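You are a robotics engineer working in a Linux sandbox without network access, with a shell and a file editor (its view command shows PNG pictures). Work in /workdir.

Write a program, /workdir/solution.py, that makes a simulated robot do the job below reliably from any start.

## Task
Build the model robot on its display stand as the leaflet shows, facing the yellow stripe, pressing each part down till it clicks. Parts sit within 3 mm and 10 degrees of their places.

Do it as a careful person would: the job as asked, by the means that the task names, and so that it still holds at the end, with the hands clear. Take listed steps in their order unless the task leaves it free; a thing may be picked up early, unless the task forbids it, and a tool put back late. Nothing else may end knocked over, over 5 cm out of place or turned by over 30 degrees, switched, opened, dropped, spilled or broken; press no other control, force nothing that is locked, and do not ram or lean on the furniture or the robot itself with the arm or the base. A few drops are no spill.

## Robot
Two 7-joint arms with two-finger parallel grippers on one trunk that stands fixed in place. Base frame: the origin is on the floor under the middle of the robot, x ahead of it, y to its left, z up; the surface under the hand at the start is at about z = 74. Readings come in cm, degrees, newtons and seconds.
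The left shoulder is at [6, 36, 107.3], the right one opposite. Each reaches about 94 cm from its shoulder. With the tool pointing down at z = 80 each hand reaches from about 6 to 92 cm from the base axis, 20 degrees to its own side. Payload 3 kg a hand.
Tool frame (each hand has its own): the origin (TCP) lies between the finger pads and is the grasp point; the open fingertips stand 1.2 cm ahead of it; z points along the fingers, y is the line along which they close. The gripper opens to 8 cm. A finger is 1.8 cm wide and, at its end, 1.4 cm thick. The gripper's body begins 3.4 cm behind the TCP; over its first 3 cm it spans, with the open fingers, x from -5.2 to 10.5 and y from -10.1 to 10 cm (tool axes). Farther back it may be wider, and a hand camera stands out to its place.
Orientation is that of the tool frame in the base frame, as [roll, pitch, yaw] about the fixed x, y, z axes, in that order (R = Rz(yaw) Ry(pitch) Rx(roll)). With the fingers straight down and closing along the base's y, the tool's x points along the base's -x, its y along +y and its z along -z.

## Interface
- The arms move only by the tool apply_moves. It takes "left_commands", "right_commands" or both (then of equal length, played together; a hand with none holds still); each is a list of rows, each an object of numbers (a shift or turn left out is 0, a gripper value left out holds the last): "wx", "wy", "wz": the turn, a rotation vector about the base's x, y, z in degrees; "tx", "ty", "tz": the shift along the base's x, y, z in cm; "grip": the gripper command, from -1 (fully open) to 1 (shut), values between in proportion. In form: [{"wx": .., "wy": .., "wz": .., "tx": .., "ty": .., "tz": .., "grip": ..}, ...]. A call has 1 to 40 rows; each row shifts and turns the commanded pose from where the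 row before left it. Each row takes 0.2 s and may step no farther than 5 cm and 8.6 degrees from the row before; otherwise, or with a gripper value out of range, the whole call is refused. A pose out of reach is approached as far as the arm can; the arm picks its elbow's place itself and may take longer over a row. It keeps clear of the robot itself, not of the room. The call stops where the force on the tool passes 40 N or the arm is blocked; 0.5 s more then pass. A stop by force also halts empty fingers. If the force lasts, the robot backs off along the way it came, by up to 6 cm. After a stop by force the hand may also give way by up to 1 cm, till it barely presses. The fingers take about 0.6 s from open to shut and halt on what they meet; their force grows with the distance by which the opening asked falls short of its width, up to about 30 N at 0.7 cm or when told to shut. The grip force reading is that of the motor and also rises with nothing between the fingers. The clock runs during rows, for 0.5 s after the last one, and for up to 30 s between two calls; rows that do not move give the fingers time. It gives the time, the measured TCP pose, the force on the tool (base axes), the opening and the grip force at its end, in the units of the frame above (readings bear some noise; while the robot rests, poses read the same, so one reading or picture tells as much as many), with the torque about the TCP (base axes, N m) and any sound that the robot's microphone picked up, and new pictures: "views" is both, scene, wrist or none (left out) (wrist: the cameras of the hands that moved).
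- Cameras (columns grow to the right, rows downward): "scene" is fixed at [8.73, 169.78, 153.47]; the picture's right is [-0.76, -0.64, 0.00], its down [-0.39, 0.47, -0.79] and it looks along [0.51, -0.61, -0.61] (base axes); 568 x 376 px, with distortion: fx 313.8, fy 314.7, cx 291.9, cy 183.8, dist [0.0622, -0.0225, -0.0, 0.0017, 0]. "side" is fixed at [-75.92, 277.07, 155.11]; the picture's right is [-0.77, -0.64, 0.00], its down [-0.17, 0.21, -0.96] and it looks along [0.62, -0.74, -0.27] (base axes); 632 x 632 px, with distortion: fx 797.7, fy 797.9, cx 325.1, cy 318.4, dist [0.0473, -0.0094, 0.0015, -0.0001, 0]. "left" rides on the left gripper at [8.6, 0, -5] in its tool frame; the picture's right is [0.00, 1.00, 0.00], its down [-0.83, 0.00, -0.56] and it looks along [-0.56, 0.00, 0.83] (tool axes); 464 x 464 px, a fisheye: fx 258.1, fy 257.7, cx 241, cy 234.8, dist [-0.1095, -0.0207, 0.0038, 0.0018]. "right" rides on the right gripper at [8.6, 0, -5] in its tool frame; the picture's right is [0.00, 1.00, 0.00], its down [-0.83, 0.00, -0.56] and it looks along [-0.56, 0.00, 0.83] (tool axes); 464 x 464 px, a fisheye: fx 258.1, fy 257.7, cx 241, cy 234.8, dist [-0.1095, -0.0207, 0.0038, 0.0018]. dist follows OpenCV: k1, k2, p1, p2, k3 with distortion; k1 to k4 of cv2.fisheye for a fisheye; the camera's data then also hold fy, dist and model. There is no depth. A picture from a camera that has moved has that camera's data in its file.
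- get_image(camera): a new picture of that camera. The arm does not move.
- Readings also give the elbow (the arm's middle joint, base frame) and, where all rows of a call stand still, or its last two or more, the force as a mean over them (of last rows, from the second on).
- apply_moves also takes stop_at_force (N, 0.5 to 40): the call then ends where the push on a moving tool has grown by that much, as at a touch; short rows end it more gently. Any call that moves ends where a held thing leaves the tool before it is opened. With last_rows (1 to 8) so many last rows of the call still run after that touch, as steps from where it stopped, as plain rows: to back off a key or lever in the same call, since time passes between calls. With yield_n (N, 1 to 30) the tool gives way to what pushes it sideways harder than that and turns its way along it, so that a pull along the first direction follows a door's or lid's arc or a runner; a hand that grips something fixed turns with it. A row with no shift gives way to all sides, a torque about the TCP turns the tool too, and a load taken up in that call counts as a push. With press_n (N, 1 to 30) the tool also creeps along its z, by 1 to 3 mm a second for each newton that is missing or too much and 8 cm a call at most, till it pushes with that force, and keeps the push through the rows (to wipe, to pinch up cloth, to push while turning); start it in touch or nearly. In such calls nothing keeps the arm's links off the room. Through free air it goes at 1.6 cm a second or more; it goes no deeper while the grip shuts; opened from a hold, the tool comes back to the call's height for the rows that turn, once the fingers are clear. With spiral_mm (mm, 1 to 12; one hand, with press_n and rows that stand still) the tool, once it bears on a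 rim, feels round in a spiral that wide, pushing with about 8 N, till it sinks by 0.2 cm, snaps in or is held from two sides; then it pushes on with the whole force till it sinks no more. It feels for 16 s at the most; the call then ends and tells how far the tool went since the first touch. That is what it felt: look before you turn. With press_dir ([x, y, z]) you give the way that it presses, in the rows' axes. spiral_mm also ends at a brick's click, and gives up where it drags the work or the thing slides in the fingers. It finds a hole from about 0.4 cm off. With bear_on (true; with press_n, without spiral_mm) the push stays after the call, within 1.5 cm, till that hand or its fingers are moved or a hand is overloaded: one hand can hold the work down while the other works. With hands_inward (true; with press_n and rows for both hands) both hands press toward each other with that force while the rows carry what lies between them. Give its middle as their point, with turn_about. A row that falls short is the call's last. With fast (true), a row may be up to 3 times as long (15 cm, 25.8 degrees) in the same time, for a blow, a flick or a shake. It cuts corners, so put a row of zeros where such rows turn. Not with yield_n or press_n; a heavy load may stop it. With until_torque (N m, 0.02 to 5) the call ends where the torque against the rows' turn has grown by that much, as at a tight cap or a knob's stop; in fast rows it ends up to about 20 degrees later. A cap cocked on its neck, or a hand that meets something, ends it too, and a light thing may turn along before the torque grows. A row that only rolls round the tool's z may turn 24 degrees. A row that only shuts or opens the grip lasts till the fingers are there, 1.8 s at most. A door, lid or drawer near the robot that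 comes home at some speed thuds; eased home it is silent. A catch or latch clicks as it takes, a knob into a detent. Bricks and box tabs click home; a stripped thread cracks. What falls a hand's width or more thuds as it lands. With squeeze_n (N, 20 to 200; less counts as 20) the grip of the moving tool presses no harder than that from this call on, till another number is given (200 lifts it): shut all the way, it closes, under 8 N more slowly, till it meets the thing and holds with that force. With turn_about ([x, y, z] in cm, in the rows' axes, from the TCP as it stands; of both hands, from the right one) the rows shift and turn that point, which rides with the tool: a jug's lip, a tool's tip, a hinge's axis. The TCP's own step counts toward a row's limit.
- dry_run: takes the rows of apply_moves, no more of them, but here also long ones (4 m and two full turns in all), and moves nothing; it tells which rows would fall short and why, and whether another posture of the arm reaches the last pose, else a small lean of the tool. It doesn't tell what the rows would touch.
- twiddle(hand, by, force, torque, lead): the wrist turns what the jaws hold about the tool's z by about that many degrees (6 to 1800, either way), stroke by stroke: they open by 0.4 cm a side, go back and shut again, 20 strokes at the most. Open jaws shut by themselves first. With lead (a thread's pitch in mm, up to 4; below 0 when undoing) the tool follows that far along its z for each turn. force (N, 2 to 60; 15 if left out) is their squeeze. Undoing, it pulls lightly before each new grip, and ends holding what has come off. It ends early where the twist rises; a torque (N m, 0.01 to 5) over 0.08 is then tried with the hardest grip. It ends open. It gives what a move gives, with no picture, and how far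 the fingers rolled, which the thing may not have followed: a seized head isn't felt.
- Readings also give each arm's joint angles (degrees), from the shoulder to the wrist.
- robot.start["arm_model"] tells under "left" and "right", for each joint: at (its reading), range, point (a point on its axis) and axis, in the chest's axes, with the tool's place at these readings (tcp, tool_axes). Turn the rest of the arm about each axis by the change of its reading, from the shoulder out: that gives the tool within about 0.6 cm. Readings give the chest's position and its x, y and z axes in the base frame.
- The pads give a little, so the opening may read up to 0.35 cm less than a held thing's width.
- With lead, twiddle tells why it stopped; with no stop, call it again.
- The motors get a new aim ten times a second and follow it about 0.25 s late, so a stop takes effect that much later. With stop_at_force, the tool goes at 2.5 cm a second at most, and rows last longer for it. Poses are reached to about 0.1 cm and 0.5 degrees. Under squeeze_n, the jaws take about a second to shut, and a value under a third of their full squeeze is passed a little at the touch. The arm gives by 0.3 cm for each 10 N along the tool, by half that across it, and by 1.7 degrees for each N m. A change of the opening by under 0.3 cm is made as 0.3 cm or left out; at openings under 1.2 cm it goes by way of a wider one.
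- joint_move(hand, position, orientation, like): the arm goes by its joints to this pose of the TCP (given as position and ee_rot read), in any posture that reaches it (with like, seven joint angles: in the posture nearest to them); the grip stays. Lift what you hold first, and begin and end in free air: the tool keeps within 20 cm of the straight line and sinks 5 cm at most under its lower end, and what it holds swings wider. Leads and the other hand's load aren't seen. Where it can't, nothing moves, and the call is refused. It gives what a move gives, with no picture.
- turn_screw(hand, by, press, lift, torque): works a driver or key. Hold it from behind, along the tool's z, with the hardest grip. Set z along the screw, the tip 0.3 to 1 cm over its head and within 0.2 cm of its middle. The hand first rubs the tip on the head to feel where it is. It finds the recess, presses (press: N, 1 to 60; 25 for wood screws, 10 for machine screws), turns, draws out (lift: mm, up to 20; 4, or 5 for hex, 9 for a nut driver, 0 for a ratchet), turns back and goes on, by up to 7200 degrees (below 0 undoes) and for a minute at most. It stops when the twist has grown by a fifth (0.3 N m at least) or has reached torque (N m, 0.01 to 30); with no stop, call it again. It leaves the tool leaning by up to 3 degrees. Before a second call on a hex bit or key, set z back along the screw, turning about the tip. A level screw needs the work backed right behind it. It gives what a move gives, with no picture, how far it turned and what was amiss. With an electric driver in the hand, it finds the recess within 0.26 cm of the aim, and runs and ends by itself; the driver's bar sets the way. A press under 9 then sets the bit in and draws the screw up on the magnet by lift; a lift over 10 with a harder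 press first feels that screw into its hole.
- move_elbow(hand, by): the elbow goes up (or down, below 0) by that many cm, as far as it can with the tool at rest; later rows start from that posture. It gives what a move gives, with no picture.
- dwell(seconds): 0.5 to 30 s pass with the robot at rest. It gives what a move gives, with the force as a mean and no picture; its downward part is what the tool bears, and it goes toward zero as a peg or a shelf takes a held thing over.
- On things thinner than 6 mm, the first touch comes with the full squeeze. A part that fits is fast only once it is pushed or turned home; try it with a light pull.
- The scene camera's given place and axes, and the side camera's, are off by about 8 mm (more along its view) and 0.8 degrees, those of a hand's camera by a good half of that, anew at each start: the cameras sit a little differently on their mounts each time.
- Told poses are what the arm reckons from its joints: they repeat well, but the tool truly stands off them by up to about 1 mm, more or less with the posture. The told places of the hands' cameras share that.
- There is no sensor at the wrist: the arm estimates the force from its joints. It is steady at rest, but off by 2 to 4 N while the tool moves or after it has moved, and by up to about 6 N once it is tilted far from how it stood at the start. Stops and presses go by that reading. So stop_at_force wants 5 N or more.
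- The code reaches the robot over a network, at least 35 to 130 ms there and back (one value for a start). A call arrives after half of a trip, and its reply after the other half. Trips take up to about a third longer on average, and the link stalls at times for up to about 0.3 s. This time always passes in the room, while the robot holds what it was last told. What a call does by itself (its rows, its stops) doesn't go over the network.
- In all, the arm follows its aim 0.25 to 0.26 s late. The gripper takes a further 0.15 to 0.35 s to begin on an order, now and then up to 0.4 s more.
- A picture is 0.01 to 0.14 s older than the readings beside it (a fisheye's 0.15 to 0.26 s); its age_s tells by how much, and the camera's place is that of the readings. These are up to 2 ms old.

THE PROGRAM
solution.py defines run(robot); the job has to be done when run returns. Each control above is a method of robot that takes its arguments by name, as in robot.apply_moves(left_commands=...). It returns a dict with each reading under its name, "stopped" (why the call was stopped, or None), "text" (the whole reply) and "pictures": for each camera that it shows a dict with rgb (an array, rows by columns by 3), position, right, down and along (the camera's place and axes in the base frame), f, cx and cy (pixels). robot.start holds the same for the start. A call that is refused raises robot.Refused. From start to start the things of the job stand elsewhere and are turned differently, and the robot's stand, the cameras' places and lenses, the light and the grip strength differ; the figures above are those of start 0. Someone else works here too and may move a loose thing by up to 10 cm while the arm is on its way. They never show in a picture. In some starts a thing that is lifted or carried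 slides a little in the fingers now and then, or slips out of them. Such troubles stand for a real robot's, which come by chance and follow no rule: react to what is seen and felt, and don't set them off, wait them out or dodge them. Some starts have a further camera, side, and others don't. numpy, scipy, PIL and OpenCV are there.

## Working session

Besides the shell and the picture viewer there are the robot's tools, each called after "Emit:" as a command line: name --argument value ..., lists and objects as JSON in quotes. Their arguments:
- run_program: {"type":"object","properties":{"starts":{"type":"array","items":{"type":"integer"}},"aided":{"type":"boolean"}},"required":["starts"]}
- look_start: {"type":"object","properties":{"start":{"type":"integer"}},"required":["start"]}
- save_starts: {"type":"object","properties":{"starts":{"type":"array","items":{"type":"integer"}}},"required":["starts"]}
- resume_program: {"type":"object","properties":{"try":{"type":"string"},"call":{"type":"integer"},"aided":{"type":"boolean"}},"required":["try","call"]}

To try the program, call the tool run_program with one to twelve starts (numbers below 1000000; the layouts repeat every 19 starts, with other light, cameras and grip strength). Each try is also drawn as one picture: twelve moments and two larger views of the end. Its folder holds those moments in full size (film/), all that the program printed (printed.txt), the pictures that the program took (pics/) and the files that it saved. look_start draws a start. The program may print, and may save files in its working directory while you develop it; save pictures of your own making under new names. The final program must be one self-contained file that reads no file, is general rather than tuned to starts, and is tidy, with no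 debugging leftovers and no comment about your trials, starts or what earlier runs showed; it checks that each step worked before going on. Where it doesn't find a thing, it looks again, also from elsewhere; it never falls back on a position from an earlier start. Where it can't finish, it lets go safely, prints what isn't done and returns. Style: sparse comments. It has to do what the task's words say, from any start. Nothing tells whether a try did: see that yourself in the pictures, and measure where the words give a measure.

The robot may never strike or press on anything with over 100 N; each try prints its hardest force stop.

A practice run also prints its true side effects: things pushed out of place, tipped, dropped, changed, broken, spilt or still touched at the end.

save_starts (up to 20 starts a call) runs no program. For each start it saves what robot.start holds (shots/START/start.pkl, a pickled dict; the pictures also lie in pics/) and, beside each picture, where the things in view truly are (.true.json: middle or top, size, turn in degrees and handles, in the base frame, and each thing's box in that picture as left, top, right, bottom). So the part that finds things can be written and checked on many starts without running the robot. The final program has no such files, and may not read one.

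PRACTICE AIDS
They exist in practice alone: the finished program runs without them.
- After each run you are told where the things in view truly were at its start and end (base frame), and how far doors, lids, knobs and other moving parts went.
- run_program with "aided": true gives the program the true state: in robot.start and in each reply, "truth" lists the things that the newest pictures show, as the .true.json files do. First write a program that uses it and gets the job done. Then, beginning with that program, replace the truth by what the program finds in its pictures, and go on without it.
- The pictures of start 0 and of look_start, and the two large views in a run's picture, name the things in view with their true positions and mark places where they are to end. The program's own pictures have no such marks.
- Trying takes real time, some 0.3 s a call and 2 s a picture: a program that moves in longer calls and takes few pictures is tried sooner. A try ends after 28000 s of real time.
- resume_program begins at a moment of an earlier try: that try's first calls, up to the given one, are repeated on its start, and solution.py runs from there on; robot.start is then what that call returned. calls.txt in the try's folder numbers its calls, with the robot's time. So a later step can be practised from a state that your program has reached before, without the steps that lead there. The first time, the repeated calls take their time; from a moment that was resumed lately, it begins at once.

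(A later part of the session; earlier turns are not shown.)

```bash
cd /workdir && sed -n 150,166p src/i_job.py; cat src/d_arm.py
```

```text
        if rig.line(hand, tool, .5, stop_at_force=10):
            rig.settle(hand, tool)
            pose, opening = inv(rig.tool(hand)) @ T, rig.grip(hand, 0)
            square = squared(name, pose, opening)
            if max(min(width, square.width) - .7, EMPTY) < opening < width + .4:
                rig.load[hand] = Load(name, inv(square.pose), opening)
                return
            rig.grip(hand, width + SLACK)
        self.shunned.append((hand, tool))
        rig.line(hand, backed(tool))
        raise Trouble(f'the {hand} hand did not get hold of the {name}')

    def fetch(self, name):
        rig, desk, shape = self.rig, self.desk, SHAPES[name]
        views = self.locate(name)
        T, planner = desk.parts[name], self.planner(name)
        pick = planner.from_rest(T)[1] or planner.askew(T)
from c_vision import *


# ---------------------------------------------------------------- arms

class Chain:
    """Kinematics of one arm, for many poses at once."""

    def __init__(self, model, chest):
        self.axes = unit(np.array(model['axis'], float))
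        self.points = np.array(model['point']) + chest
        self.at = np.radians(model['at'])
        self.low, self.high = np.radians(model['range']).T
        self.tool = frame(np.array(model['tool_axes']).T, np.array(model['tcp']) + chest)
        self.cross = [np.cross(np.eye(3), a) for a in self.axes]

    def forward(self, q):
        R, p = np.tile(np.eye(3), (len(q), 1, 1)), np.zeros((len(q), 3))
        axes, points = [], []
        for j, K in enumerate(self.cross):
            axes.append(R @ self.axes[j])
            points.append(R @ self.points[j] + p)
            a = (q[:, j] - self.at[j])[:, None, None]
            R = R @ (np.eye(3) + np.sin(a) * K + (1 - np.cos(a)) * K @ K)
            p = points[-1] - R @ self.points[j]
        return frame(R, p) @ self.tool, np.stack(axes, 1), np.stack(points, 1)

    def errors(self, q, goals):
        """How far the tool is off its goals, and how each joint moves it."""
        T, axes, points = self.forward(q)
        spin = Rotation.from_matrix(goals[:, :3, :3] @ T[:, :3, :3].transpose(0, 2, 1)).as_rotvec()
        return (np.hstack([goals[:, :3, 3] - T[:, :3, 3], 25 * spin]),
                np.concatenate([np.cross(axes, T[:, None, :3, 3] - points), 25 * axes], 2))

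    def follow(self, q, poses):
        """The joint angles that the arm comes to along a way, as it takes the least steps from q on."""
        q, found = np.radians(q), []
        for goal in np.repeat(poses, 2, 0):
            (error,), (J,) = self.errors(q[None], goal[None])
            q = np.clip(q + J @ np.linalg.solve(J.T @ J + np.eye(6), error), self.low, self.high)
            found.append(q)
        return np.degrees(found[1::2])

    def inverse(self, goals):
        """Elbow-up joint angles (degrees), and the degrees left to the nearest limit."""
        q = np.tile(np.radians([0., 25, 0, 105, 0, 50, 0]), (len(goals), 1))
        out = goals[:, :3, 3] - 20 * goals[:, :3, 2] - self.points[0]
        q[:, 0] = np.arctan2(out[:, 1], out[:, 0]) * self.axes[0, 2]
        for step in range(24):
            for joint, column in ((4, 2), (5, 2), (6, 0)) if step < 4 else ():
                T, axes, _ = self.forward(q)
                now, wanted = (np.cross(axes[:, joint], pose[:, :3, column]) for pose in (T, goals))
                q[:, joint] += np.arctan2((np.cross(now, wanted) * axes[:, joint]).sum(1), (now * wanted).sum(1) + .02)
            error, J = self.errors(q, goals)
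            drift = np.zeros_like(q)
            if step < 18:
                drift[:, 2] = -.4 * q[:, 2]
                drift[:, 5] = np.maximum(.25 - q[:, 5], 0)
            wanted = error - (drift[:, None] @ J)[:, 0]
            damped = J.transpose(0, 2, 1) @ J + (20 if step < 8 else 1) * np.eye(6)
            dq = drift + (J @ np.linalg.solve(damped, wanted[..., None]))[..., 0]
            q += dq / np.maximum(1, np.abs(dq).max(1, keepdims=True) / .5)
            q[:, :6] = np.clip(q[:, :6], self.low[:6], self.high[:6])
        middle = (self.low[6] + self.high[6]) / 2
        q[:, 6] = (q[:, 6] - middle + np.pi) % (2 * np.pi) - np.pi + middle
        room = np.degrees(np.minimum(q - self.low, self.high - q))
        room[:, 3] = np.minimum(room[:, 3], np.degrees(q[:, 3]) - 32)
        return np.degrees(q), np.where(norm(error) < .3, room.min(1), -1.)


# ---------------------------------------------------------------- collisions

Boxes = namedtuple('Boxes', 'pose half')


def boxes(bounds, T=np.eye(4)):
    """Boxes from rows of x0, x1, y0, y1, z0, z1 in the frame or frames T."""
    bounds = np.asarray(bounds, float)
    low, high = bounds[..., 0::2], bounds[..., 1::2]
    pose = T[..., None, :, :] @ shift((low + high) / 2)
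    return Boxes(pose, np.broadcast_to((high - low) / 2, pose.shape[:-2] + (3,)))


def joined(*sets):
    return Boxes(np.concatenate([s.pose for s in sets], -3), np.concatenate([s.half for s in sets], -2))


def hull(S):
    """Middles and half sizes of upright boxes round the boxes S."""
    return np.float32(S.pose[..., :3, 3]), np.float32(np.abs(S.pose[..., :3, :3]) @ S.half[..., None])[..., 0]


def bottom(S):
    return np.subtract(*hull(S))[..., 2].min(-1)


def gaps(A, B, cap=3.):
    """For each row of the boxes A, the least gap to the boxes B (one set, or one for each row)."""
    (a, ra), (b, rb) = hull(A), hull(B)
    near = True
    for k in range(3):
        near = near & (np.abs(a[:, :, None, k] - b[..., None, :, k]) < ra[:, :, None, k] + rb[..., None, :, k] + cap)
    least = np.full(len(a), cap)
    pairs = np.argwhere(near)
    for first in range(0, len(pairs), 20000):
        n, i, j = pairs[first:first + 20000].T
        j = (n, j) if b.ndim == 3 else j
        T = inv(A.pose[n, i]) @ B.pose[j]
        own, other = np.broadcast_to(np.eye(3), (len(n), 3, 3)), T[:, :3, :3].transpose(0, 2, 1)
        edges = unit(np.cross(own[:, :, None], other[:, None]).reshape(-1, 9, 3) + 1e-7)
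        axes = np.concatenate([own, other, edges], 1)
        gap = (np.abs(axes @ T[:, :3, 3:]) - np.abs(axes) @ A.half[n, i][..., None]
               - np.abs(axes @ T[:, :3, :3]) @ B.half[j][..., None])
        np.minimum.at(least, n, gap.max((1, 2)))
    return least


FINGER = np.array([(-.9, .9, 0, 1.45, -.6, 1.2), (-1, 1, 0, 2, -1.4, -.6), (-1.05, 1.05, 0, 2.55, -3.4, -1.4)])
PALM = np.array([(-3.2, 3.2, -6, 6, -11.5, -3.4), (-2.6, 2.6, -10.2, 10.2, -10.5, -3.4),
                 (-5.3, -3, -1.7, 1.7, -8.4, -4.8), (7.4, 11.1, -1.7, 1.7, -8.6, -4.6),
                 (3, 8.5, -1.2, 1.2, -10, -6.5), (-4.5, 4.5, -4.5, 4.5, -26, -11.5), (-3.5, 3.5, -9, 9, -15.5, -11.5)])
FINGER_SHAPE, PALM_SHAPE = (Shape([block(DARK, *bounds) for bounds in part], 20) for part in (FINGER, PALM))


def screens(T, width):
    """A gripper as shapes that hide things from a camera."""
    return [(PALM_SHAPE, T)] + [(FINGER_SHAPE, T @ turn(Z, side) @ shift(width / 2 * Y)) for side in (0, 180)]


def gripper(T, width, slack=0.):
    """The boxes of a gripper whose fingers sweep from width to width + slack."""
    half = np.broadcast_to(width, T.shape[:-2])[..., None, None] / 2
    one = FINGER + half * [0, 0, 1, 1, 0, 0] + np.array([0, 0, 0, slack / 2, 0, 0])
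    two = one[..., [0, 1, 3, 2, 4, 5]] * [1, 1, -1, -1, 1, 1]
    return joined(boxes(np.concatenate([one, two], -2), T), boxes(PALM, T))


def links(chain, q):
    """The boxes of wrist, forearm and elbow."""
    _, axes, points = chain.forward(np.radians(q))
    parts, forearm = [], axes[:, 4] * np.sign(((points[:, 3] - points[:, 5]) * axes[:, 4]).sum(1))[:, None]
    for joint, along, bounds in ((5, unit(points[:, 6] - points[:, 5]), [(-5.5, 13.5, -5.5, 5.5, -5.5, 5.5)]),
                                 (5, forearm, [(-5.5, 40, -6, 6, -6.5, 6.5), (-4.8, 26, -4.8, 4.8, 0, 13)]),
                                 (3, forearm, [(-6, 6, -6, 6, -11, 11)])):
        R = np.stack([along, np.cross(axes[:, joint], along), axes[:, joint]], 2)
        parts.append(boxes(bounds, frame(R, points[:, joint])))
    return joined(*parts)


# ---------------------------------------------------------------- motion

DOWN = frame(np.diag([-1., 1, -1]))
STILL = [{}] * 3
EMPTY = .15  # what shut jaws read at most with nothing between them


def route(A, B, extra=0., step=np.inf):
    """Poses on the straight way from A to B; the tool rolls by extra degrees more than it must."""
    tilt = swing(A[:3, 2], B[:3, 2])
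    roll = heading(inv(tilt @ A) @ B) + extra
    tilt = untwist(tilt)[3:]
    share = np.linspace(0, 1, int(max(apart(A, B)[0] / step, (np.degrees(norm(tilt)) + abs(roll)) / 8)) + 2)
    poses = frame(Rotation.from_rotvec(np.outer(share, tilt)).as_matrix()) @ A @ turn(Z, share * roll)
    return placed(poses, np.linspace(A[:3, 3], B[:3, 3], len(share)))


def rows(poses):
    spin = Rotation.from_matrix(poses[1:, :3, :3] @ poses[:-1, :3, :3].transpose(0, 2, 1)).as_rotvec(degrees=True)
    steps = np.hstack([np.diff(poses[:, :3, 3], axis=0), spin])
    return [dict(zip(('tx', 'ty', 'tz', 'wx', 'wy', 'wz'), map(float, step))) for step in steps]


def fall_risk(mat, points):
    """The rough chance that a part which falls from these points ends off the desk, at the leaflet or on the stand."""
    x, y, z = apply(inv(mat), points).T
    distances = np.maximum([x + 15, 14 - x, np.hypot(x - 3.5, y) - 7], 0)
    return (1, .4, .1) @ np.exp(-distances / (1 + .35 * np.abs(z)))


class Roadmap:
    """Ways between two tool poses along a given run of turns. A node is a place and an index into the turns.

    free tells for tool poses whether they can be taken, toll what a centimetre of the way costs there.
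    """

    def __init__(self, turns, free, toll):
        self.turns, self.free, self.toll = turns, free, toll
        self.turning = Slerp(np.arange(len(turns)), Rotation.from_matrix(turns[:, :3, :3]))
        self.ends = np.c_[turns[[0, -1], :3, 3], [0, len(turns) - 1]]

    def poses(self, nodes):
        return frame(self.turning(np.clip(nodes[:, 3], *self.ends[:, 3])).as_matrix(), nodes[:, :3])

    def leg(self, a, b):
        return self.poses(np.linspace(a, b, int(max(norm((b - a)[:3]) / 2.5, abs(b[3] - a[3]))) + 2))

    def price(self, nodes):
        return sum(norm(b - a) * self.toll(self.leg(a, b)).mean() for a, b in zip(nodes, nodes[1:]))

    def nodes(self):
        """The two ends, then the free ones of the nodes on rays from them and on a lattice round them."""
        low, high = self.ends.min(0) - (15, 12, 0, 0), self.ends.max(0) + (12, 15, 0, 0)
        found = [lattice(np.arange(low[0], high[0], 5), np.arange(low[1], high[1], 6), MAT_TOP + np.array([4, 7, 11, 16, 21, 26, 31]),
                         np.linspace(0, high[3], int(high[3] / 5) + 2))]
        for end, back in zip(self.ends, -self.turns[[0, -1], :3, 2]):
            found += [end + np.outer((3, 6, 10), [*unit(ray), 0]) for ray in (back, back + Z, Z, X, -X, Y, -Y)]
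        found = np.vstack(found)
        return np.vstack([self.ends, found[self.free(self.poses(found))]])

    def search(self):
        """The nodes of the cheapest free way, or None. Only the legs of promising ways are checked."""
        nodes, checked = self.nodes(), set()
        tolls = self.toll(self.poses(nodes))
        i, j = cKDTree(nodes).query_pairs(8.2, output_type='ndarray').T
        graph = sparse.csr_matrix(((norm(nodes[i] - nodes[j]) + .1) * (tolls[i] + tolls[j]), (i, j)), (len(nodes),) * 2)
        for _ in range(60):
            distance, onward = dijkstra(graph, False, 1, True)
            if distance[0] > 1e8:
                break
            path = [0]
            while path[-1] != 1:
                path.append(onward[path[-1]])
            legs = {leg: self.leg(*nodes[list(leg)]) for leg in map(tuple, np.sort([path[:-1], path[1:]], 0).T) if leg not in checked}
            verdicts = iter(self.free(np.concatenate([*legs.values()])) if legs else ())
            blocked = [leg for leg, poses in legs.items() if not all([next(verdicts) for _ in poses])]
            if not blocked:
                return nodes[path]
            checked.update(legs)
            for leg in blocked:
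                graph[leg] = 1e9
        return None

    def way(self, careful):
        """The poses of a free way, or None. Only a careful one is weighed against the straight way."""
        straight = self.leg(*self.ends)
        fallback = straight if self.free(straight).all() else None
        nodes = self.search() if careful or fallback is None else None
        if nodes is None:
            return fallback
        legs = []
        while len(nodes) > 1:
            k = next((k for k in range(len(nodes) - 1, 1, -1) if self.price(nodes[[0, k]]) < 1.1 * self.price(nodes[:k + 1])
                      and self.free(self.leg(nodes[0], nodes[k])).all()), 1)
            legs, nodes = legs + [self.leg(nodes[0], nodes[k])], nodes[k:]
        return np.concatenate(legs)


Load = namedtuple('Load', 'name pose width')


class Rig:
    """The two hands with their cameras.

    fix corrects a camera's place on its mount. base takes a hand's told poses to true ones;
    offset does so as the last picture of the mat's grid showed it.
    """

    def __init__(self, robot):
        self.robot, self.state, self.heard = robot, robot.start, ()
        chest = np.array(self.state['chest position'])
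        self.chain = {hand: Chain(self.state['arm_model'][hand], chest) for hand in HANDS}
        self.mount = {hand: inv(self.told(hand)) @ camera_pose(self.state['pictures'][hand]) for hand in HANDS}
        self.fix, self.base, self.offset = ({hand: np.eye(4) for hand in HANDS} for _ in range(3))
        self.load, self.mat, self.dropped = dict.fromkeys(HANDS), None, None

    def call(self, control, **arguments):
        try:
            self.state = {**self.state, **getattr(self.robot, control)(**arguments)}
        except self.robot.Refused as refusal:
            raise Trouble(f'{control} was refused: {refusal}')
        for sounds in re.findall('^heard.*', self.state['text'], re.MULTILINE):
            self.heard += tuple(re.findall('snap|pop', sounds))
        for hand, load in self.load.items():
            if load and self.width(hand) < max(load.width / 2 - .3, EMPTY):
                self.dropped, self.load[hand] = self.part(hand), None
                raise Trouble(f'the {load.name} slipped out of the {hand} hand')

    def clicks(self):
        """How many joints were heard to click home, less those heard to come apart."""
        return self.heard.count('snap') - self.heard.count('pop')

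    def snapped(self, since):
        """Whether a joint has clicked home since then, other than one that had just come apart."""
        sounds = self.heard[len(since):]
        return sounds[:1] == ('snap',) or sounds.count('snap') > sounds.count('pop')

    def told(self, hand):
        R = Rotation.from_euler('xyz', self.state[hand + '_ee_rot'], degrees=True).as_matrix()
        return frame(R, self.state[hand + '_position'])

    def tool(self, hand):
        return self.offset[hand] @ self.told(hand)

    def width(self, hand):
        return self.state[hand + '_gripper_width']

    def force(self, hand):
        return np.array(self.state[hand + '_force'])

    def joints(self, hand):
        return np.array(self.state[hand + '_joint angles'])

    def posture(self, hand):
        """The joint angles that the collision checks assume for the hand's pose, and how far the arm is off them."""
        q = self.chain[hand].inverse(self.told(hand)[None])[0][0]
        return q, np.abs(q - self.joints(hand)).max()

    def look(self, hand):
        self.call('get_image', camera=hand)
        picture, back = self.state['pictures'][hand], inv(self.mount[hand] @ self.fix[hand])
        other = back @ inv(self.tool(hand)) @ self.tool(OTHER[hand])
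        view = View(picture, screens(back, self.width(hand)) + screens(other, self.width(OTHER[hand])))
        view.pose = self.base[hand] @ view.told @ self.fix[hand]
        if self.mat is not None:
            pin(view, self.mat)
            self.offset[hand] = view.pose @ inv(view.told @ self.fix[hand])
        return view

    def part(self, hand):
        return self.tool(hand) @ self.load[hand].pose

    def send(self, hand, steps, **options):
        for first in range(0, len(steps), 40):
            self.call('apply_moves', **{hand + '_commands': steps[first:first + 40]}, **options)
            if self.load[hand] and 'held thing' in (self.state['stopped'] or ''):
                self.call('apply_moves', **{hand + '_commands': [{'grip': 1}]})
                raise Unsure(f'what the {hand} hand holds has come loose')
            if self.state['stopped']:
                break

    def grip(self, hand, width):
        self.send(hand, [{'grip': float(1 - min(width, 8) / 4)}])
        return self.width(hand)

    def line(self, hand, goal, step=2., **options):
        """Moves straight to the goal; tells whether the tool got there."""
        self.send(hand, rows(route(self.tool(hand), goal, step=step)) + STILL, **options)
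        distance, degrees = apart(self.tool(hand), goal)
        return distance < .4 and degrees < 2

    def nudge(self, shifts, count=1):
        """Shifts the aims of one or both hands together, in so many rows."""
        self.call('apply_moves', **{hand + '_commands': [dict(zip(('tx', 'ty', 'tz'), map(float, by / count)))] * count
                                    for hand, by in shifts.items()})

    def settle(self, hand, goal, point=np.zeros(3), within=.07):
        """Takes out what is left of a move, as judged at a point of the tool."""
        for _ in range(3):
            distance, degrees = apart(self.tool(hand), goal, point)
            if distance < within and degrees < .6:
                break
            start = self.tool(hand)
            self.line(hand, start @ twist(.7 * untwist(inv(start) @ goal)))

    def body(self, hand, poses, q):
        parts = [gripper(poses, self.width(hand)), links(self.chain[hand], q)]
        if self.load[hand]:
            parts.append(boxes(SHAPES[self.load[hand].name].bounds, poses @ self.load[hand].pose))
        return joined(*parts)

    def standing(self, hand):
        return Boxes(*(a[0] for a in self.body(hand, self.tool(hand)[None], self.joints(hand)[None])))

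    def turnings(self, hand, start, goal):
        """Runs of turns that keep the last joint within its range: at once, or by way of pointing straight down."""
        chain = self.chain[hand]
        upright = placed(DOWN, (start[:3, 3] + goal[:3, 3]) / 2)
        for stops in ([start, goal], [start, upright, goal]):
            for extras in itertools.product((0, -360, 360), repeat=len(stops) - 1):
                turns = np.concatenate([route(*leg) for leg in zip(stops, stops[1:], extras)])
                last = np.unwrap(np.r_[self.joints(hand)[6], chain.inverse(turns)[0][:, 6]], period=360)
                if chain.low[6] < np.radians(last[-1]) < chain.high[6] and np.ptp(last) < 360:
                    yield turns

    def reaches(self, hand, poses):
        few = poses[np.unique(np.linspace(0, len(poses) - 1, 41).astype(int))]
        try:
            return 'short' not in self.robot.dry_run(**{hand + '_commands': rows(few)})['text']
        except self.robot.Refused:
            return False

    def find_way(self, hand, goal, obstacles):
        """Poses up to the goal that keep well clear of things, save near the two ends; or None."""
        ends, chain, load = np.array([self.tool(hand), goal]), self.chain[hand], self.load[hand]
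        obstacles = joined(obstacles, self.standing(OTHER[hand]))
        tight = gaps(self.body(hand, ends, chain.inverse(ends)[0]), obstacles, 2.)

        def free(poses):
            q, room = chain.inverse(poses)
            away = norm(poses[:, None, :3, 3] - ends[:, :3, 3])
            wanted = np.minimum((tight + away / 5).min(1), 1.8) - .1
            return (gaps(self.body(hand, poses, q), obstacles, 2.) > wanted) & ((room >= 0) | (away[:, 0] < 3))

        def toll(poses):
            return 1 + 40 * fall_risk(self.mat, poses[:, :3, 3]) if load else np.ones(len(poses))

        for turns in self.turnings(hand, *ends):
            poses = Roadmap(turns, free, toll).way(careful=bool(load))
            if poses is not None and self.reaches(hand, poses):
                return poses
        return None

    def travel(self, hand, goal, obstacles):
        """Goes to the goal by a free way. The elbow drifts as it goes, and is raised again where things are near."""
        poses, chain = self.find_way(hand, goal, obstacles), self.chain[hand]
        obstacles = joined(obstacles, self.standing(OTHER[hand]))
        for _ in range(3 if poses is not None else 0):
            gap = gaps(links(chain, chain.follow(self.joints(hand), poses)), obstacles, 6.)
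            blocked = gap < min(gap[0] - .1, .3)
            last = max(blocked.argmax() - 3, 0) if blocked.any() else len(poses) - 1
            self.send(hand, rows(poses[:last + 1]) + STILL)
            distance, degrees = apart(self.tool(hand), poses[last])
            if self.state['stopped'] or distance > 1 or degrees > 4:
                raise Trouble(f'the {hand} hand did not arrive')
            if gap[last:].min() < 5 and self.posture(hand)[1] > 15:
                self.call('move_elbow', hand=hand, by=30)
            if not blocked.any():
                return
        raise NoWay(f'the {hand} hand finds no free way')

    def stances(self, hand, target, distance, slants, obstacles):
        """Free tool poses from which the hand's camera has the target well in view, with their costs."""
        yaw, pitch, around, slant = lattice(np.arange(-180, 180, 20), (-15, 0, 15, 30), np.arange(0, 360, 30),
                                            slants).T
        sight = (turn(Z, around) @ turn(Y, -slant))[:, :3, :3] @ -Z
        poses = turn(Z, yaw) @ turn(Y, -pitch) @ DOWN
        poses[:, :3, 3] = target - distance * sight - poses[:, :3, :3] @ self.mount[hand][:3, 3]
        aside = angle((poses @ self.mount[hand])[:, :3, :3] @ (0, -.2, 1), sight)
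        keep = aside < 24
        poses, sight, cost = poses[keep], sight[keep], (aside[keep] / 20) ** 2 + np.abs(pitch[keep]) / 30
        q, room = self.chain[hand].inverse(poses)
        free = gaps(self.body(hand, poses, q), joined(obstacles, self.standing(OTHER[hand]))) > 2
        across = unit(np.cross(sight, Z))
        rays = boxes([(-.5, .5, -.5, .5, -distance, -min(distance - 1, 9))],
                     frame(np.stack([across, np.cross(sight, across), sight], 2), target))
        cost += 4 * (gaps(rays, obstacles, .1) < 0) + np.maximum(30 - room, 0) / 15
        cost += np.abs(q - self.joints(hand)).sum(1) / 150
        keep = free & (room > 10)
        return poses[keep], sight[keep], cost[keep]

    def take(self, hand, poses, cost, obstacles):
        """Goes to the cheapest of the poses that it finds a way to."""
        for i in np.argsort(cost)[:6]:
            try:
                return self.travel(hand, poses[i], obstacles)
            except NoWay:
                pass
        raise NoWay(f'the {hand} hand finds no place to look from')
```

```bash
cd /workdir && cat src/c_vision.py src/h_push.py src/g_bearings.py
```

```text
from b_shapes import *


# ---------------------------------------------------------------- pictures

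# Colour class, then mean and spread of log(R / G), log(B / G) and log(G), each relative to the mat.
PALETTE = np.array([
    (DARK, .26, -.22, -.85, .08, .09, .35), (DARK, .27, -.23, -.3, .05, .05, .25),
    (GREY, .25, -.23, -.3, .06, .06, .27), (GREY, .25, -.22, .25, .045, .05, .25),
    (WHITE, .32, -.35, .35, .045, .05, .27), (WHITE, .3, -.33, .85, .045, .05, .22),
    (ORANGE, .76, -.93, -.37, .07, .19, .3), (ORANGE, .74, -1, .33, .07, .19, .28),
    (RED, 1.15, -.24, -.9, .22, .11, .3), (RED, 1.15, -.31, -.3, .22, .09, .3),
    (GREEN, -.28, -.68, -.3, .18, .13, .3), (GREEN, -.32, -.72, .28, .13, .11, .27),
    (YELLOW, .45, -1.2, .25, .06, .2, .33), (YELLOW, .42, -1.17, .75, .05, .2, .22), (TEAL, -.6, -.23, -.05, .27, .07, .35),
    (WOOD, .53, -.58, -.26, .045, .06, .3), (WOOD, .48, -.52, .42, .055, .08, .28),
    (BLUE, 0, 0, -.25, .05, .05, .3), (BLUE, 0, 0, .05, .045, .045, .22), (BLUE, .04, -.06, .4, .05, .05, .25)])


def camera_pose(picture):
    u, _, v = np.linalg.svd(np.array([picture[k] for k in ('right', 'down', 'along')], float).T)
    return frame(u @ v, picture['position'])


def bluish(rgb):
    r, g, b = np.moveaxis(rgb, -1, 0)
    return (b > 1.3 * r) & (b > 1.08 * g) & (g > 1.1 * r) & (b > 25)


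class View:
    """A hand camera's picture. percent holds, for each pixel, the share of each colour class."""

    def __init__(self, picture, screens=()):
        self.pose = self.told = camera_pose(picture)
        self.focal, self.centre = np.array([picture['f'], picture['fy']]), np.array([picture['cx'], picture['cy']])
        self.bend = np.r_[np.array(picture['dist'], float)[::-1], 1]
        self.rgb = picture['rgb'].astype(np.float32)
        self.screens = list(screens)
        mat = self.rgb[bluish(self.rgb)]
        tone = np.log(cv2.GaussianBlur(self.rgb, (0, 0), .6) + 8)
        tone -= np.log((np.median(mat, 0) if len(mat) > 3000 else (55, 85, 120)) + np.float32(8))
        tone = np.stack([tone[..., 0] - tone[..., 1], tone[..., 2] - tone[..., 1], tone[..., 1]], -1)
        odds = np.zeros((BLUE + 1,) + self.rgb.shape[:2], np.float32)
        for colour, *numbers in PALETTE:
            mean, spread = np.float32(numbers).reshape(2, 3)
            odds[int(colour)] += (1 + (((tone - mean) / spread) ** 2).sum(-1) / 8) ** -5.5 / spread.prod()
        odds /= odds.sum(0) + .02
        odds[[DARK, GREY, YELLOW]] += .3 * odds[[GREY, DARK, WOOD]]
        self.percent = np.uint8(100 * odds + .5)

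    @property
    def eye(self):
        return self.pose[:3, 3]

    def project(self, points, pose=None):
        pose = self.pose if pose is None else pose
        local = (points - pose[:3, 3]) @ pose[:3, :3]
        radial = norm(local[..., :2]) + 1e-9
        theta = np.arctan2(radial, local[..., 2])
        bent = theta * np.polyval(self.bend, np.minimum(theta ** 2, 2))
        return local[..., :2] * (bent / radial)[..., None] * self.focal + self.centre

    def inside(self, pixels):
        limit = np.array(self.rgb.shape[1::-1]) - 6
        return (norm(pixels - self.centre) < .9 * self.focal[0]) & ((pixels > 5) & (pixels < limit)).all(-1)

    def sample(self, image, pixels, mode=cv2.INTER_LINEAR):
        flat = pixels.reshape(-1, 2).astype(np.float32)
        padded = np.vstack([flat, np.zeros((512 - len(flat) % 512, 2), np.float32)]).reshape(-1, 512, 2)
        values = cv2.remap(image, padded, None, mode).reshape((-1,) + image.shape[2:])
        return values[:len(flat)].reshape(pixels.shape[:-1] + image.shape[2:])

    def odds(self, colours, pixels):
        """The odds that the pixels have one of these colours."""
        return sum(self.sample(self.percent[colour], pixels) / np.float32(100) for colour in colours)

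    def share(self, colours, pixels):
        """The odds of each pixel's own colour class."""
        height, width = self.rgb.shape[:2]
        stacked = np.clip(pixels, 0, (width - 1, height - 1)) + colours[..., None] * (0, height)
        return self.sample(self.percent.reshape(-1, width), stacked) / 100

    def evidence(self, colours, pixels):
        return np.log((self.share(colours, pixels) + .03) / .2)

    def clear(self, points, bodies=()):
        """Which points are in the picture with no hand or given body, as (shape, pose), in front of them."""
        free = self.inside(self.project(points))
        for shape, T in [(s, self.pose @ local) for s, local in self.screens] + list(bodies):
            local = inv(T)
            eye = apply(local, self.eye)
            free[free] = shape.cast(eye, apply(local, points[free]) - eye)[0] > .995
        return free


# ---------------------------------------------------------------- the mat's grid

def grid_samples():
    along_x = lattice(np.arange(-11, 12, 2), np.arange(-42, 43, 2), [0.])
    along_y = lattice(np.arange(-10, 11, 2), np.arange(-43, 44, 2), [0.])
    along = np.vstack([np.tile(X, (len(along_x), 1)), np.tile(Y, (len(along_y), 1))])
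    points = np.vstack([along_x, along_y])
    return np.vstack([points - .4 * along, points + .4 * along]), np.vstack([along, along])


GRID, GRID_ALONG = grid_samples()


def grid_marks(view, mat, reach):
    """Points of the mat's lines, the pixels where the lines are seen near them, and the lines' normals."""
    points, along = apply(mat, GRID), GRID_ALONG @ mat[:3, :3].T
    across, pixels = np.cross(along, Z), view.project(points)
    tangent = (view.project(points + .01 * along) - pixels) * 100
    normal = unit(tangent[:, ::-1] * (1, -1))
    scale = (normal * (view.project(points + .01 * across) - pixels)).sum(1) * 100
    i = np.flatnonzero(view.inside(pixels) & (np.abs(scale) > 5) & (norm(tangent) > 4))
    steps, window, rank = np.arange(-reach - .3, reach + .301, .025), np.arange(25), np.arange(len(i))
    strip = (points[i, None, None] + across[i, None, None] * steps[:, None, None]
             + along[i, None, None] * np.array([[-.25], [0], [.25]]))
    colour = view.sample(view.rgb, view.project(strip)).mean(2)
    light = ndimage.gaussian_filter1d(colour[..., 1], 2, axis=1)
    ridge = light[:, 12:-12] - np.maximum(light[:, :-24], light[:, 24:])
    j = ridge.argmax(1)
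    before, after, height = colour[rank, j], colour[rank, j + 24], ridge[rank, j]
    bump = light[rank[:, None], j[:, None] + window]
    bump = bump - bump[:, :1] - (bump[:, -1:] - bump[:, :1]) * window / 24
    bump = np.maximum(bump - .35 * bump.max(1, keepdims=True), 0)
    offset = steps[j] + .025 * (bump * window).sum(1) / (bump.sum(1) + 1e-6)
    good = (bluish(before) & bluish(after) & (height > .12 * before[:, 1] + 2)
            & (np.abs(before - after)[:, 1] < .6 * height) & (j > 0) & (j < ridge.shape[1] - 1))
    i = i[good]
    return GRID[i], view.project(points[i] + across[i] * offset[good, None]), normal[i]


def misses(view, marks, T, pose=None):
    """Pixels by which the marked points of a body at T miss their lines."""
    return ((view.project(apply(T, marks[0]), pose) - marks[1]) * marks[2]).sum(1)


def pin(view, mat):
    """Corrects the camera's pose by the grid."""
    start, stiffness = view.pose, np.repeat([60, 1e5], 3)
    for reach in (.45, .25):
        marks = grid_marks(view, mat, reach)
        if len(marks[0]) > 30:
            view.pose = view.pose @ twist(solve(lambda x: misses(view, marks, mat, view.pose @ twist(x)), 6, .5,
                                                stiffness, pull=lambda x: untwist(inv(start) @ view.pose @ twist(x))))


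# ---------------------------------------------------------------- fitting shapes

GAMMA = 1.8  # blur acts on the light, not on the pixel values


def edge_marks(view, shape, T, reach, bodies=()):
    """Outline points of a shape, the pixels where edges of fitting colours lie near them, and weighted normals."""
    i, out, inner, outer = shape.outline(apply(inv(T), view.eye))
    points, out = apply(T, shape.points[i]), out @ T[:3, :3].T
    keep = (inner != outer) & view.clear(points + .12 * out, bodies) & view.clear(points - .12 * out, bodies)
    i, points, out, inner, outer = (a[keep] for a in (i, points, out, inner, outer))
    pixels = view.project(points)
    tangent = (view.project(points + .01 * shape.along[i] @ T[:3, :3].T) - pixels) * 100
    span, tangent = shape.length[i] * norm(tangent), unit(tangent)
    normal = tangent[:, ::-1] * (1, -1)
    normal *= np.sign((normal * (view.project(points + .01 * out) - pixels)).sum(1))[:, None]
    steps, rank = np.arange(-reach - 3, reach + 3.01, .5), np.arange(len(i))
    strip = pixels[:, None] + normal[:, None] * steps[:, None]
    colour = view.sample(view.rgb, strip[:, :, None] + tangent[:, None, None] * [[-1], [0], [1]], cv2.INTER_CUBIC).mean(2)
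    light = (np.maximum(colour, 0) + 4) ** GAMMA
    slope = norm(ndimage.gaussian_filter1d(light, 1.2, axis=1, order=1) * light.mean(1, keepdims=True) ** (1 / GAMMA - 1))
    own = view.share(inner[:, None], strip) - (outer >= 0)[:, None] * view.share(outer[:, None], strip)
    drop = np.clip(ndimage.correlate1d(own, np.r_[[.25] * 4, [0] * 5, [-.25] * 4], axis=1), 0, 1)
    peak = (slope >= np.roll(slope, 1, 1)) & (slope >= np.roll(slope, -1, 1))
    merit = peak * slope / (slope + 8) * (drop + .12)
    j = (merit * np.exp(-.4 * (steps / reach) ** 2))[:, 6:-6].argmax(1) + 6
    a, b, c = (slope[rank, j + k] for k in (-1, 0, 1))
    offset = steps[j] + .5 * np.clip(.5 * (a - c) / np.minimum(a - 2 * b + c, -1e-6), -1, 1)
    weight = merit[rank, j] * span / 3
    return shape.points[i], pixels + normal * offset[:, None], normal * np.sqrt(weight)[:, None], span / 3


def fit(views, shape, T, reaches=(7, 5, 3, 2, 1.5), bodies=(), slack=(1, 1, 1, 20, 20, 20), axes=np.eye(4), anchor=None):
    """Fits a shape's pose to pictures. slack is how far (cm, degrees) it may be off its anchor, in the given axes."""
    anchor = T if anchor is None else anchor
    pivot = placed(axes, apply(anchor, shape.middle))
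    stiffness, back = (np.array(slack) * np.repeat([1, np.pi / 180], 3)) ** -2., inv(pivot)
    for reach in reaches:
        marks = [edge_marks(view, shape, T, reach, bodies) for view in views]

        def moved(x):
            return pivot @ twist(x) @ back @ T

        def residual(x):
            pose = moved(x)
            return np.concatenate([misses(view, m, pose) for view, m in zip(views, marks)])

        T = moved(solve(residual, 6, reach / 5, stiffness, 2, lambda x: untwist(back @ moved(x) @ inv(anchor) @ pivot)))
    return T


class Likeness(namedtuple('Likeness', 'quality size')):
    @property
    def score(self):
        return (self.quality - .2) * self.size


def likeness(views, shape, T, bodies=()):
    """How well a shape's colours and edges agree with the pictures. Small solids count for more than their area."""
    count = len(shape.solids)
    colour, area = np.zeros(count), np.full(count, 1e-6)
    edges = length = 1e-6
    for view in views:
        eye = apply(inv(T), view.eye)
        ticks = np.linspace(-1.05, 1.05, 48) * shape.radius
        spots = apply(placed(swing(Z, eye - shape.middle), shape.middle), lattice(ticks, ticks, [0.]))
        depth, which, _ = shape.cast(eye, spots - eye)
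        hit = np.isfinite(depth)
        points = apply(T, eye + (spots - eye)[hit] * depth[hit, None])
        free = view.clear(points, bodies)
        which, cell = which[hit][free], (ticks[1] - ticks[0]) ** 2 / len(views)
        colour += np.bincount(which, view.evidence(shape.colours[which], view.project(points[free])), count) * cell
        area += np.bincount(which, minlength=count) * cell
        marks = edge_marks(view, shape, T, 1.5, bodies)
        weight = norm(marks[2]) ** 2
        edges += (weight * np.exp(-misses(view, marks, T) ** 2 / (weight + 1e-9))).sum()
        length += marks[3].sum()
    size = np.sqrt(area).sum()
    return Likeness((colour / np.sqrt(area)).sum() / size / 3 + edges / length, size)


# ---------------------------------------------------------------- finding things on the desk

CELL, LEVEL, BARE = .3, .4, BLUE + 1


class Sweep:
    """Evidence for each colour at each place and height over a stretch of the desk, from several pictures."""

    def __init__(self, views, low, high, ground, bodies=(), cell=CELL):
        self.cell = cell
        xs, ys = (np.arange(a - 10, b + 10, cell) for a, b in zip(low, high))
        self.places = lattice(xs, ys, [0.])
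        self.places[:, 2] = ground(self.places)
        self.stride = len(ys)
        self.volume = np.zeros((BARE + 1, 20, len(self.places)), np.float32)
        count = np.full(self.volume.shape[1:], .05, np.float32)
        for view in views:
            i = np.flatnonzero(angle(view.eye - self.places, Z) < 58)
            i = i[view.clear(self.places[i] + Z, bodies)]
            weight = np.float32(unit(view.eye - self.places[i])[:, 2] ** 4)
            pixels = np.float32([view.project(self.places[i] + level * LEVEL * Z) for level in range(20)])
            for colour in range(WOOD):
                self.volume[colour][:, i] += weight * view.odds([colour], pixels)
            count[:, i] += weight
            self.volume[BARE, 0, i] = np.maximum(self.volume[BARE, 0, i], view.odds([WOOD, BLUE], pixels[0]))
        for layer in self.volume[:WOOD]:
            layer[:] = np.log((layer / count + .04) / .2) - .6 * self.volume[BARE, 0]
        self.volume[BARE] -= 1
        self.within = ((self.places[:, :2] >= low) & (self.places[:, :2] <= high)).all(1)

    def cover(self, things, height):
        """Rules out the places that these boxes take up at a height over the ground."""
        for T, half in zip(*things):
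            i = np.flatnonzero(self.within & (norm(self.places - T[:3, 3]) < norm(half) + 1))
            self.within[i[(np.abs(apply(inv(T), self.places[i] + height * Z)) < half).all(1)]] = False

    def guesses(self, name, count, leaning=False):
        """The likeliest distinct poses of a part at rest, spread over its ways to rest."""
        shape, found = SHAPES[name], []
        flat, size = self.volume.ravel(), len(self.places)
        signs = self.volume[np.unique(shape.colours), 2:14].max((0, 1)).reshape(-1, self.stride) > .5
        cells = np.flatnonzero(self.within & ndimage.maximum_filter(signs, int(shape.radius / 2 / self.cell) * 2 + 1).ravel())
        for way, (rest, points, colours, weights) in enumerate(templates(name, leaning) if len(cells) else ()):
            for yaw in np.arange(0, 360, 15):
                spot = np.rint(apply(turn(Z, yaw), points) / (self.cell, self.cell, LEVEL)).astype(int)
                index = (colours * 20 + np.minimum(spot[:, 2], 19)) * size + spot[:, 0] * self.stride + spot[:, 1]
                rough = flat[index[::4] + cells[:, None]] @ weights[::4]
                best = cells[np.argsort(-rough)[:400]]
                scores = flat[index + best[:, None]] @ weights
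                for _ in range(3):
                    k = scores.argmax()
                    found.append([scores[k], way, shift(self.places[best[k]]) @ turn(Z, yaw) @ rest])
                    scores[norm(self.places[best] - self.places[best[k]]) < 2.5] = -np.inf
        chosen = []
        while len(chosen) < count and (found := [f for f in found if f[0] > 0]):
            _, way, T = max(found, key=lambda f: f[0])
            chosen.append(T)
            middle = apply(T, shape.middle)
            for f in found:
                near = norm(apply(f[2], shape.middle) - middle) < 1.5
                f[0] *= 0 if near and alike(name, T, f[2], 1.5, 40) else (.93 if near else 1) * (.93 if f[1] == way else 1)
        return chosen


def alike(name, A, B, distance, degrees):
    """Whether two poses of a part are near the same, its symmetry aside."""
    turned = np.degrees(norm(untwist(inv(A) @ B @ symmetries(name))[:, 3:])).min()
    return turned < degrees and apart(A, B, SHAPES[name].middle)[0] < distance


@lru_cache(None)
def templates(name, leaning):
    """For each way a part can rest: its top's points with their colours, and a ring of bare desk round it."""
    found = []
    for rest in leanings(name) if leaning else rests(name, -5 if name == 'beacon' else 4):
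        shape = SHAPES[name]
        step = shape.radius / 11
        ticks = np.arange(-14, 15) * step
        above = lattice(ticks, ticks, [20.])
        depth, which, _ = shape.cast(apply(inv(rest), above), np.tile(-rest[2, :3], (len(above), 1)))
        top = np.isfinite(depth)
        ring = np.abs(ndimage.distance_transform_edt(~top.reshape(29, 29)).ravel() - 2) < .5
        above[:, 2] = np.where(top, 20 - depth, 0)
        keep = top | ring
        colours = np.where(top, shape.colours[which], BARE)[keep]
        found.append((rest, above[keep], colours, np.float32(step / np.sqrt(np.bincount(colours)[colours]))))
    return found


def settled(views, shape, T, bodies=()):
    """The nearest views that show a shape, and its pose fitted to them from a rough guess."""
    middle = apply(T, shape.middle)
    seeing = [view for view in views if view.clear(middle[None], bodies)[0] and angle(view.eye - middle, Z) < 60]
    seeing = sorted(seeing, key=lambda view: norm(view.eye - middle))[:3]
    if seeing:
        coarse = 200 / norm(seeing[0].eye - middle)
        T = fit(seeing, shape, T, (coarse * .8, coarse * .6, coarse * .4, 3, 2, 1.5), bodies, (1, 1, .3, 12, 12, 20))
    return seeing, T


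# ---------------------------------------------------------------- calibration

MAT_TOP, MAT_THICKNESS = 74.8, .8


def spot_stand(views, low, high, shape=SHAPES['stand']):
    """The pose of the stand, with what is built on it, or None."""
    best, least = None, .45
    for T in Sweep(views, low, high, lambda points: MAT_TOP, cell=.6).guesses('stand', 3):
        seeing, T = settled(views, shape, T)
        quality = likeness(seeing, shape, T).quality
        if quality > least:
            best, least = T, quality
    return best


def calibrate_by_stand(views, stands):
    """The camera's place on its mount and the stand's pose, from the stand as each view sees it."""
    corners = SHAPES['stand'].corners
    seen = [view.project(apply(T, corners)) for view, T in zip(views, stands)]
    start = placed(turn(Z, heading(stands[0])), [*np.mean(stands, 0)[:2, 3], MAT_TOP + 1.4])

    def residual(x):
        points = apply(start @ twist(np.r_[x[6:9], 0, 0, x[9]]), corners)
        return np.concatenate([(view.project(points, view.told @ twist(x[:6])) - pixels).ravel()
                               for view, pixels in zip(views, seen)])

    x = solve(residual, 10, 4, np.array([5, 5, 2, 1e5, 1e5, 1e5, 0, 0, 100, 0]), 8)
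    return twist(x[:6]), start @ twist(np.r_[x[6:9], 0, 0, x[9]])


def desk_map(views, places, colours):
    """The mean odds of some colours at places on the desk."""
    total = count = 1e-6
    for view in views:
        weight = view.clear(places) * unit(view.eye - places)[:, 2] ** 4
        total = total + weight * view.odds(colours, view.project(places))
        count = count + weight
    return total / count * (count > .02)


def find_mat(views, stand):
    xs, ys = np.arange(-32, 28, .2), np.arange(-64, 64, .2)
    places = lattice(xs, ys, [-1.4]) + stand[:3, 3]
    blue = ndimage.binary_opening((desk_map(views, places, [BLUE]) > .5).reshape(len(xs), -1), iterations=2)
    labels, count = ndimage.label(ndimage.binary_closing(blue, iterations=3))
    points = places[labels.ravel() == np.bincount(labels.ravel(), minlength=2)[1:].argmax() + 1]
    if len(points) < 10000:
        raise Trouble('the mat is not in view')
    centre, size, degrees = cv2.minAreaRect(np.float32(points[:, :2]))
    return placed(turn(Z, (degrees + 45) % 90 - 45), [*centre, stand[2, 3] - 1.4])


def calibrate_by_grid(views, fix, mat):
    """Refines the camera's place on its mount, and the mat's pose as this arm tells it."""
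    for reach, stiffness in ((.7, 300), (.5, 30), (.3, 1), (.3, 1)):
        for view in views:
            view.pose = view.told @ fix
        marks = [grid_marks(view, mat, reach) for view in views]

        def residual(x):
            return np.concatenate([misses(view, m, mat @ twist(x[6:]), view.pose @ twist(x[:6]))
                                   for view, m in zip(views, marks)])

        x = solve(residual, 12, 1 + 3 * reach, np.array([1, 1, 1, 1e3, 1e3, 1e3, 0, 0, 10, 1e5, 1e5, 0]) * stiffness)
        fix, mat = fix @ twist(x[:6]), mat @ twist(x[6:])
    return fix, mat
from g_bearings import *


# ---------------------------------------------------------------- pushing

PEG, SUNK = .78, .45  # how far over its seat a part rests on top of the peg, and when it is surely on the peg
SNUG = ('head', 'backpack')  # these sink only a little under a light push
TOUCH, FULL = 4.5, 32  # the newtons of a touch and of a full push


def next_probe(touches):
    """Where the peg most likely is, after touches that missed it. Near misses go a little deeper than others."""
    spots = lattice(*[np.arange(-16, 17) * .02] * 2, [0.])
    odds = (1 + (norm(spots) / .2) ** 2) ** -3
    if len(touches):
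        off = np.abs(spots[:, None, :2] - touches[:, :2]).max(2)
        levels = touches[:, 2] - np.interp(off, (.04, .17), (0, .09))
        misfit = (levels - np.median(levels, 1, keepdims=True)) / .05
        odds *= (np.interp(off, (.03, .08), (.1, 1)) / (1 + misfit ** 2) ** 1.5).prod(1)
    return spots[ndimage.gaussian_filter(odds.reshape(33, 33), 1.5).argmax()]


class Push:
    """A push with one hand that grows in small steps and is taken off again the same way.

    idle holds the force readings of the unloaded hands.
    """

    def __init__(self, rig, hand, idle):
        self.rig, self.hand, self.idle = rig, hand, idle
        self.top, self.heard = rig.tool(hand)[2, 3], rig.heard
        self.sent = {who: np.zeros(3) for who in idle}

    def give(self, hand):
        """How far a hand yields to one upright newton."""
        return .015 * (1 + self.rig.tool(hand)[2, 2] ** 2)

    def bear(self, newtons, depth, rung=4., brace=None):
        """Steps down till the force or the depth is reached or something is heard.

        The other hand keeps up at its brace: it either props the model just off the mat, so that
        it takes the whole load, or holds it down with its share of the force.
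        """
        rig, hand, helper = self.rig, self.hand, OTHER[self.hand]
        for _ in range(36):
            force = {who: rig.force(who) - idle for who, idle in self.idle.items()}
            lift = rig.tool(hand)[2, 3] - self.top
            if force[hand][2] > newtons or lift < -depth or rig.heard != self.heard or norm(self.sent.get(helper, X)) > 2:
                return
            shifts = {who: .01 * (f - np.clip(f, -2.5, 2.5)) * (1, 1, 0) for who, f in force.items()}
            more = rung
            if brace:
                behind = .1 - lift if brace.sense > 0 else self.give(helper) * (brace.share * force[hand][2] - force[helper][2])
                more *= behind < .07
                shifts[helper][2] = brace.sense * (np.clip(behind, -.1, .12) + more * brace.share * self.give(helper))
            shifts[hand][2] = -more * self.give(hand)
            self.sent = {who: self.sent[who] + by for who, by in shifts.items()}
            rig.nudge(shifts)
            if rig.state['stopped']:
                return

    def ease(self):
        self.rig.nudge({who: -by for who, by in self.sent.items()}, 3)
from f_plan import *


# ---------------------------------------------------------------- getting one's bearings

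ON_MAT = (.5, .5, .005, .02, .02, 5)


def first_sight(rig):
    """A rough pose of the stand, from high over the desk."""
    anything = boxes([(35, 150, -100, 100, 0, 92)])
    for place, hand in itertools.product((None, (52, 17), (64, 17), (44, 22)), HANDS):
        if place:
            rig.travel(hand, shift([place[0], SIDE[hand] * place[1], 104]) @ DOWN, anything)
        stand = spot_stand([rig.look(hand)], (40, -35), (95, 35))
        if stand is not None:
            return stand
    raise Trouble('the stand is not in view')


def circle_stand(rig, hand, stand, obstacles):
    """Views the stand from several sides and calibrates the hand's camera roughly by them."""
    views, stands, used = [], [], []
    for _ in range(8):
        poses, _, cost = rig.stances(hand, stand[:3, 3], 19, (15, 30, 45), obstacles)
        for T in used[-3:]:
            cost += np.maximum(70 - np.degrees(norm(untwist(inv(T) @ poses)[:, 3:])), 0) / 12
            cost += np.maximum(25 - angle(T[:3, 2], poses[:, :3, 2]), 0) / 20
        rig.take(hand, poses, cost, obstacles)
        used.append(rig.tool(hand))
        view = rig.look(hand)
        seen = spot_stand([view], stand[:2, 3] - 12, stand[:2, 3] + 12)
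        if seen is not None:
            if apart(seen, stand)[0] > 3.5:
                views, stands = [], []
            views, stands, stand = views + [view], stands + [seen], seen
        if len(views) == 4:
            return views, *calibrate_by_stand(views, stands)
    raise Trouble(f'the {hand} camera does not make out the stand')


def overlook(rig, hand, middle, obstacles, visit=0):
    """Pictures of one half of the desk; each visit takes them from other places."""
    views = []
    for y in np.array([8, 22, 36]) + 7 * (visit % 2):
        eye = middle + ((-10, SIDE[hand] * y, 27), (-4, SIDE[hand] * y, 23), (-14, SIDE[hand] * y, 22))[visit % 3]
        yaw, pitch = lattice((0, 25, 50), (0, 12, 24)).T
        poses = shift(eye) @ turn(Z, -SIDE[hand] * yaw) @ turn(Y, -pitch) @ DOWN @ shift(-rig.mount[hand][:3, 3])
        poses[:, 2, 3] += np.maximum(2.5 - gaps(gripper(poses, 8), obstacles), 0) * 2
        try:
            rig.take(hand, poses, pitch / 12 + yaw / 50 + 10 * (rig.chain[hand].inverse(poses)[1] < 12), obstacles)
        except NoWay:
            continue
        views.append(rig.look(hand))
    return views


def get_bearings(rig):
    """Calibrates both cameras on the stand and the mat's grid. Gives the desk, the hands' resting poses and the views."""
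    stand = first_sight(rig)
    middle = stand[:3, 3] - (3.5, 0, 1.4)
    parks = {hand: shift(middle + (-10, SIDE[hand] * 41, 28)) @ DOWN for hand in HANDS}
    rough = joined(boxes(ROOM + [(-15, 26, -56, 56, 0, 6)], shift(middle)),
                   boxes([(0, 6, -56, 56, 0, 34)], shift(middle + (13.8, 0, -.8)) @ turn(Y, LEAFLET_LEAN)))
    rig.travel('right', parks['right'], rough)
    views, fixes = {}, {}
    for hand in HANDS:
        views[hand], fixes[hand], stand = circle_stand(rig, hand, stand, rough)
        views[hand] += overlook(rig, hand, middle, rough)
        rig.travel(hand, parks[hand], rough)
        for view in views[hand]:
            view.pose = view.told @ fixes[hand]
    every = views['left'] + views['right']
    mat, mats = find_mat(every, stand), {}
    for hand in HANDS:
        rig.fix[hand], mats[hand] = calibrate_by_grid(views[hand], fixes[hand], mat)
    rig.mat = mat = placed(turn(Z, heading(mats['right'])), [*np.mean([*mats.values()], 0)[:2, 3], MAT_TOP])
    for hand in HANDS:
        rig.base[hand] = rig.offset[hand] = mat @ inv(mats[hand])
        for view in views[hand]:
            view.pose = rig.base[hand] @ view.told @ rig.fix[hand]
            pin(view, mat)
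    stand = placed(turn(Z, heading(stand)), [*stand[:2, 3], MAT_TOP + 1.4])
    return Desk(every, mat, fit(views['right'][:4], SHAPES['stand'], stand, slack=ON_MAT)), parks, every
```

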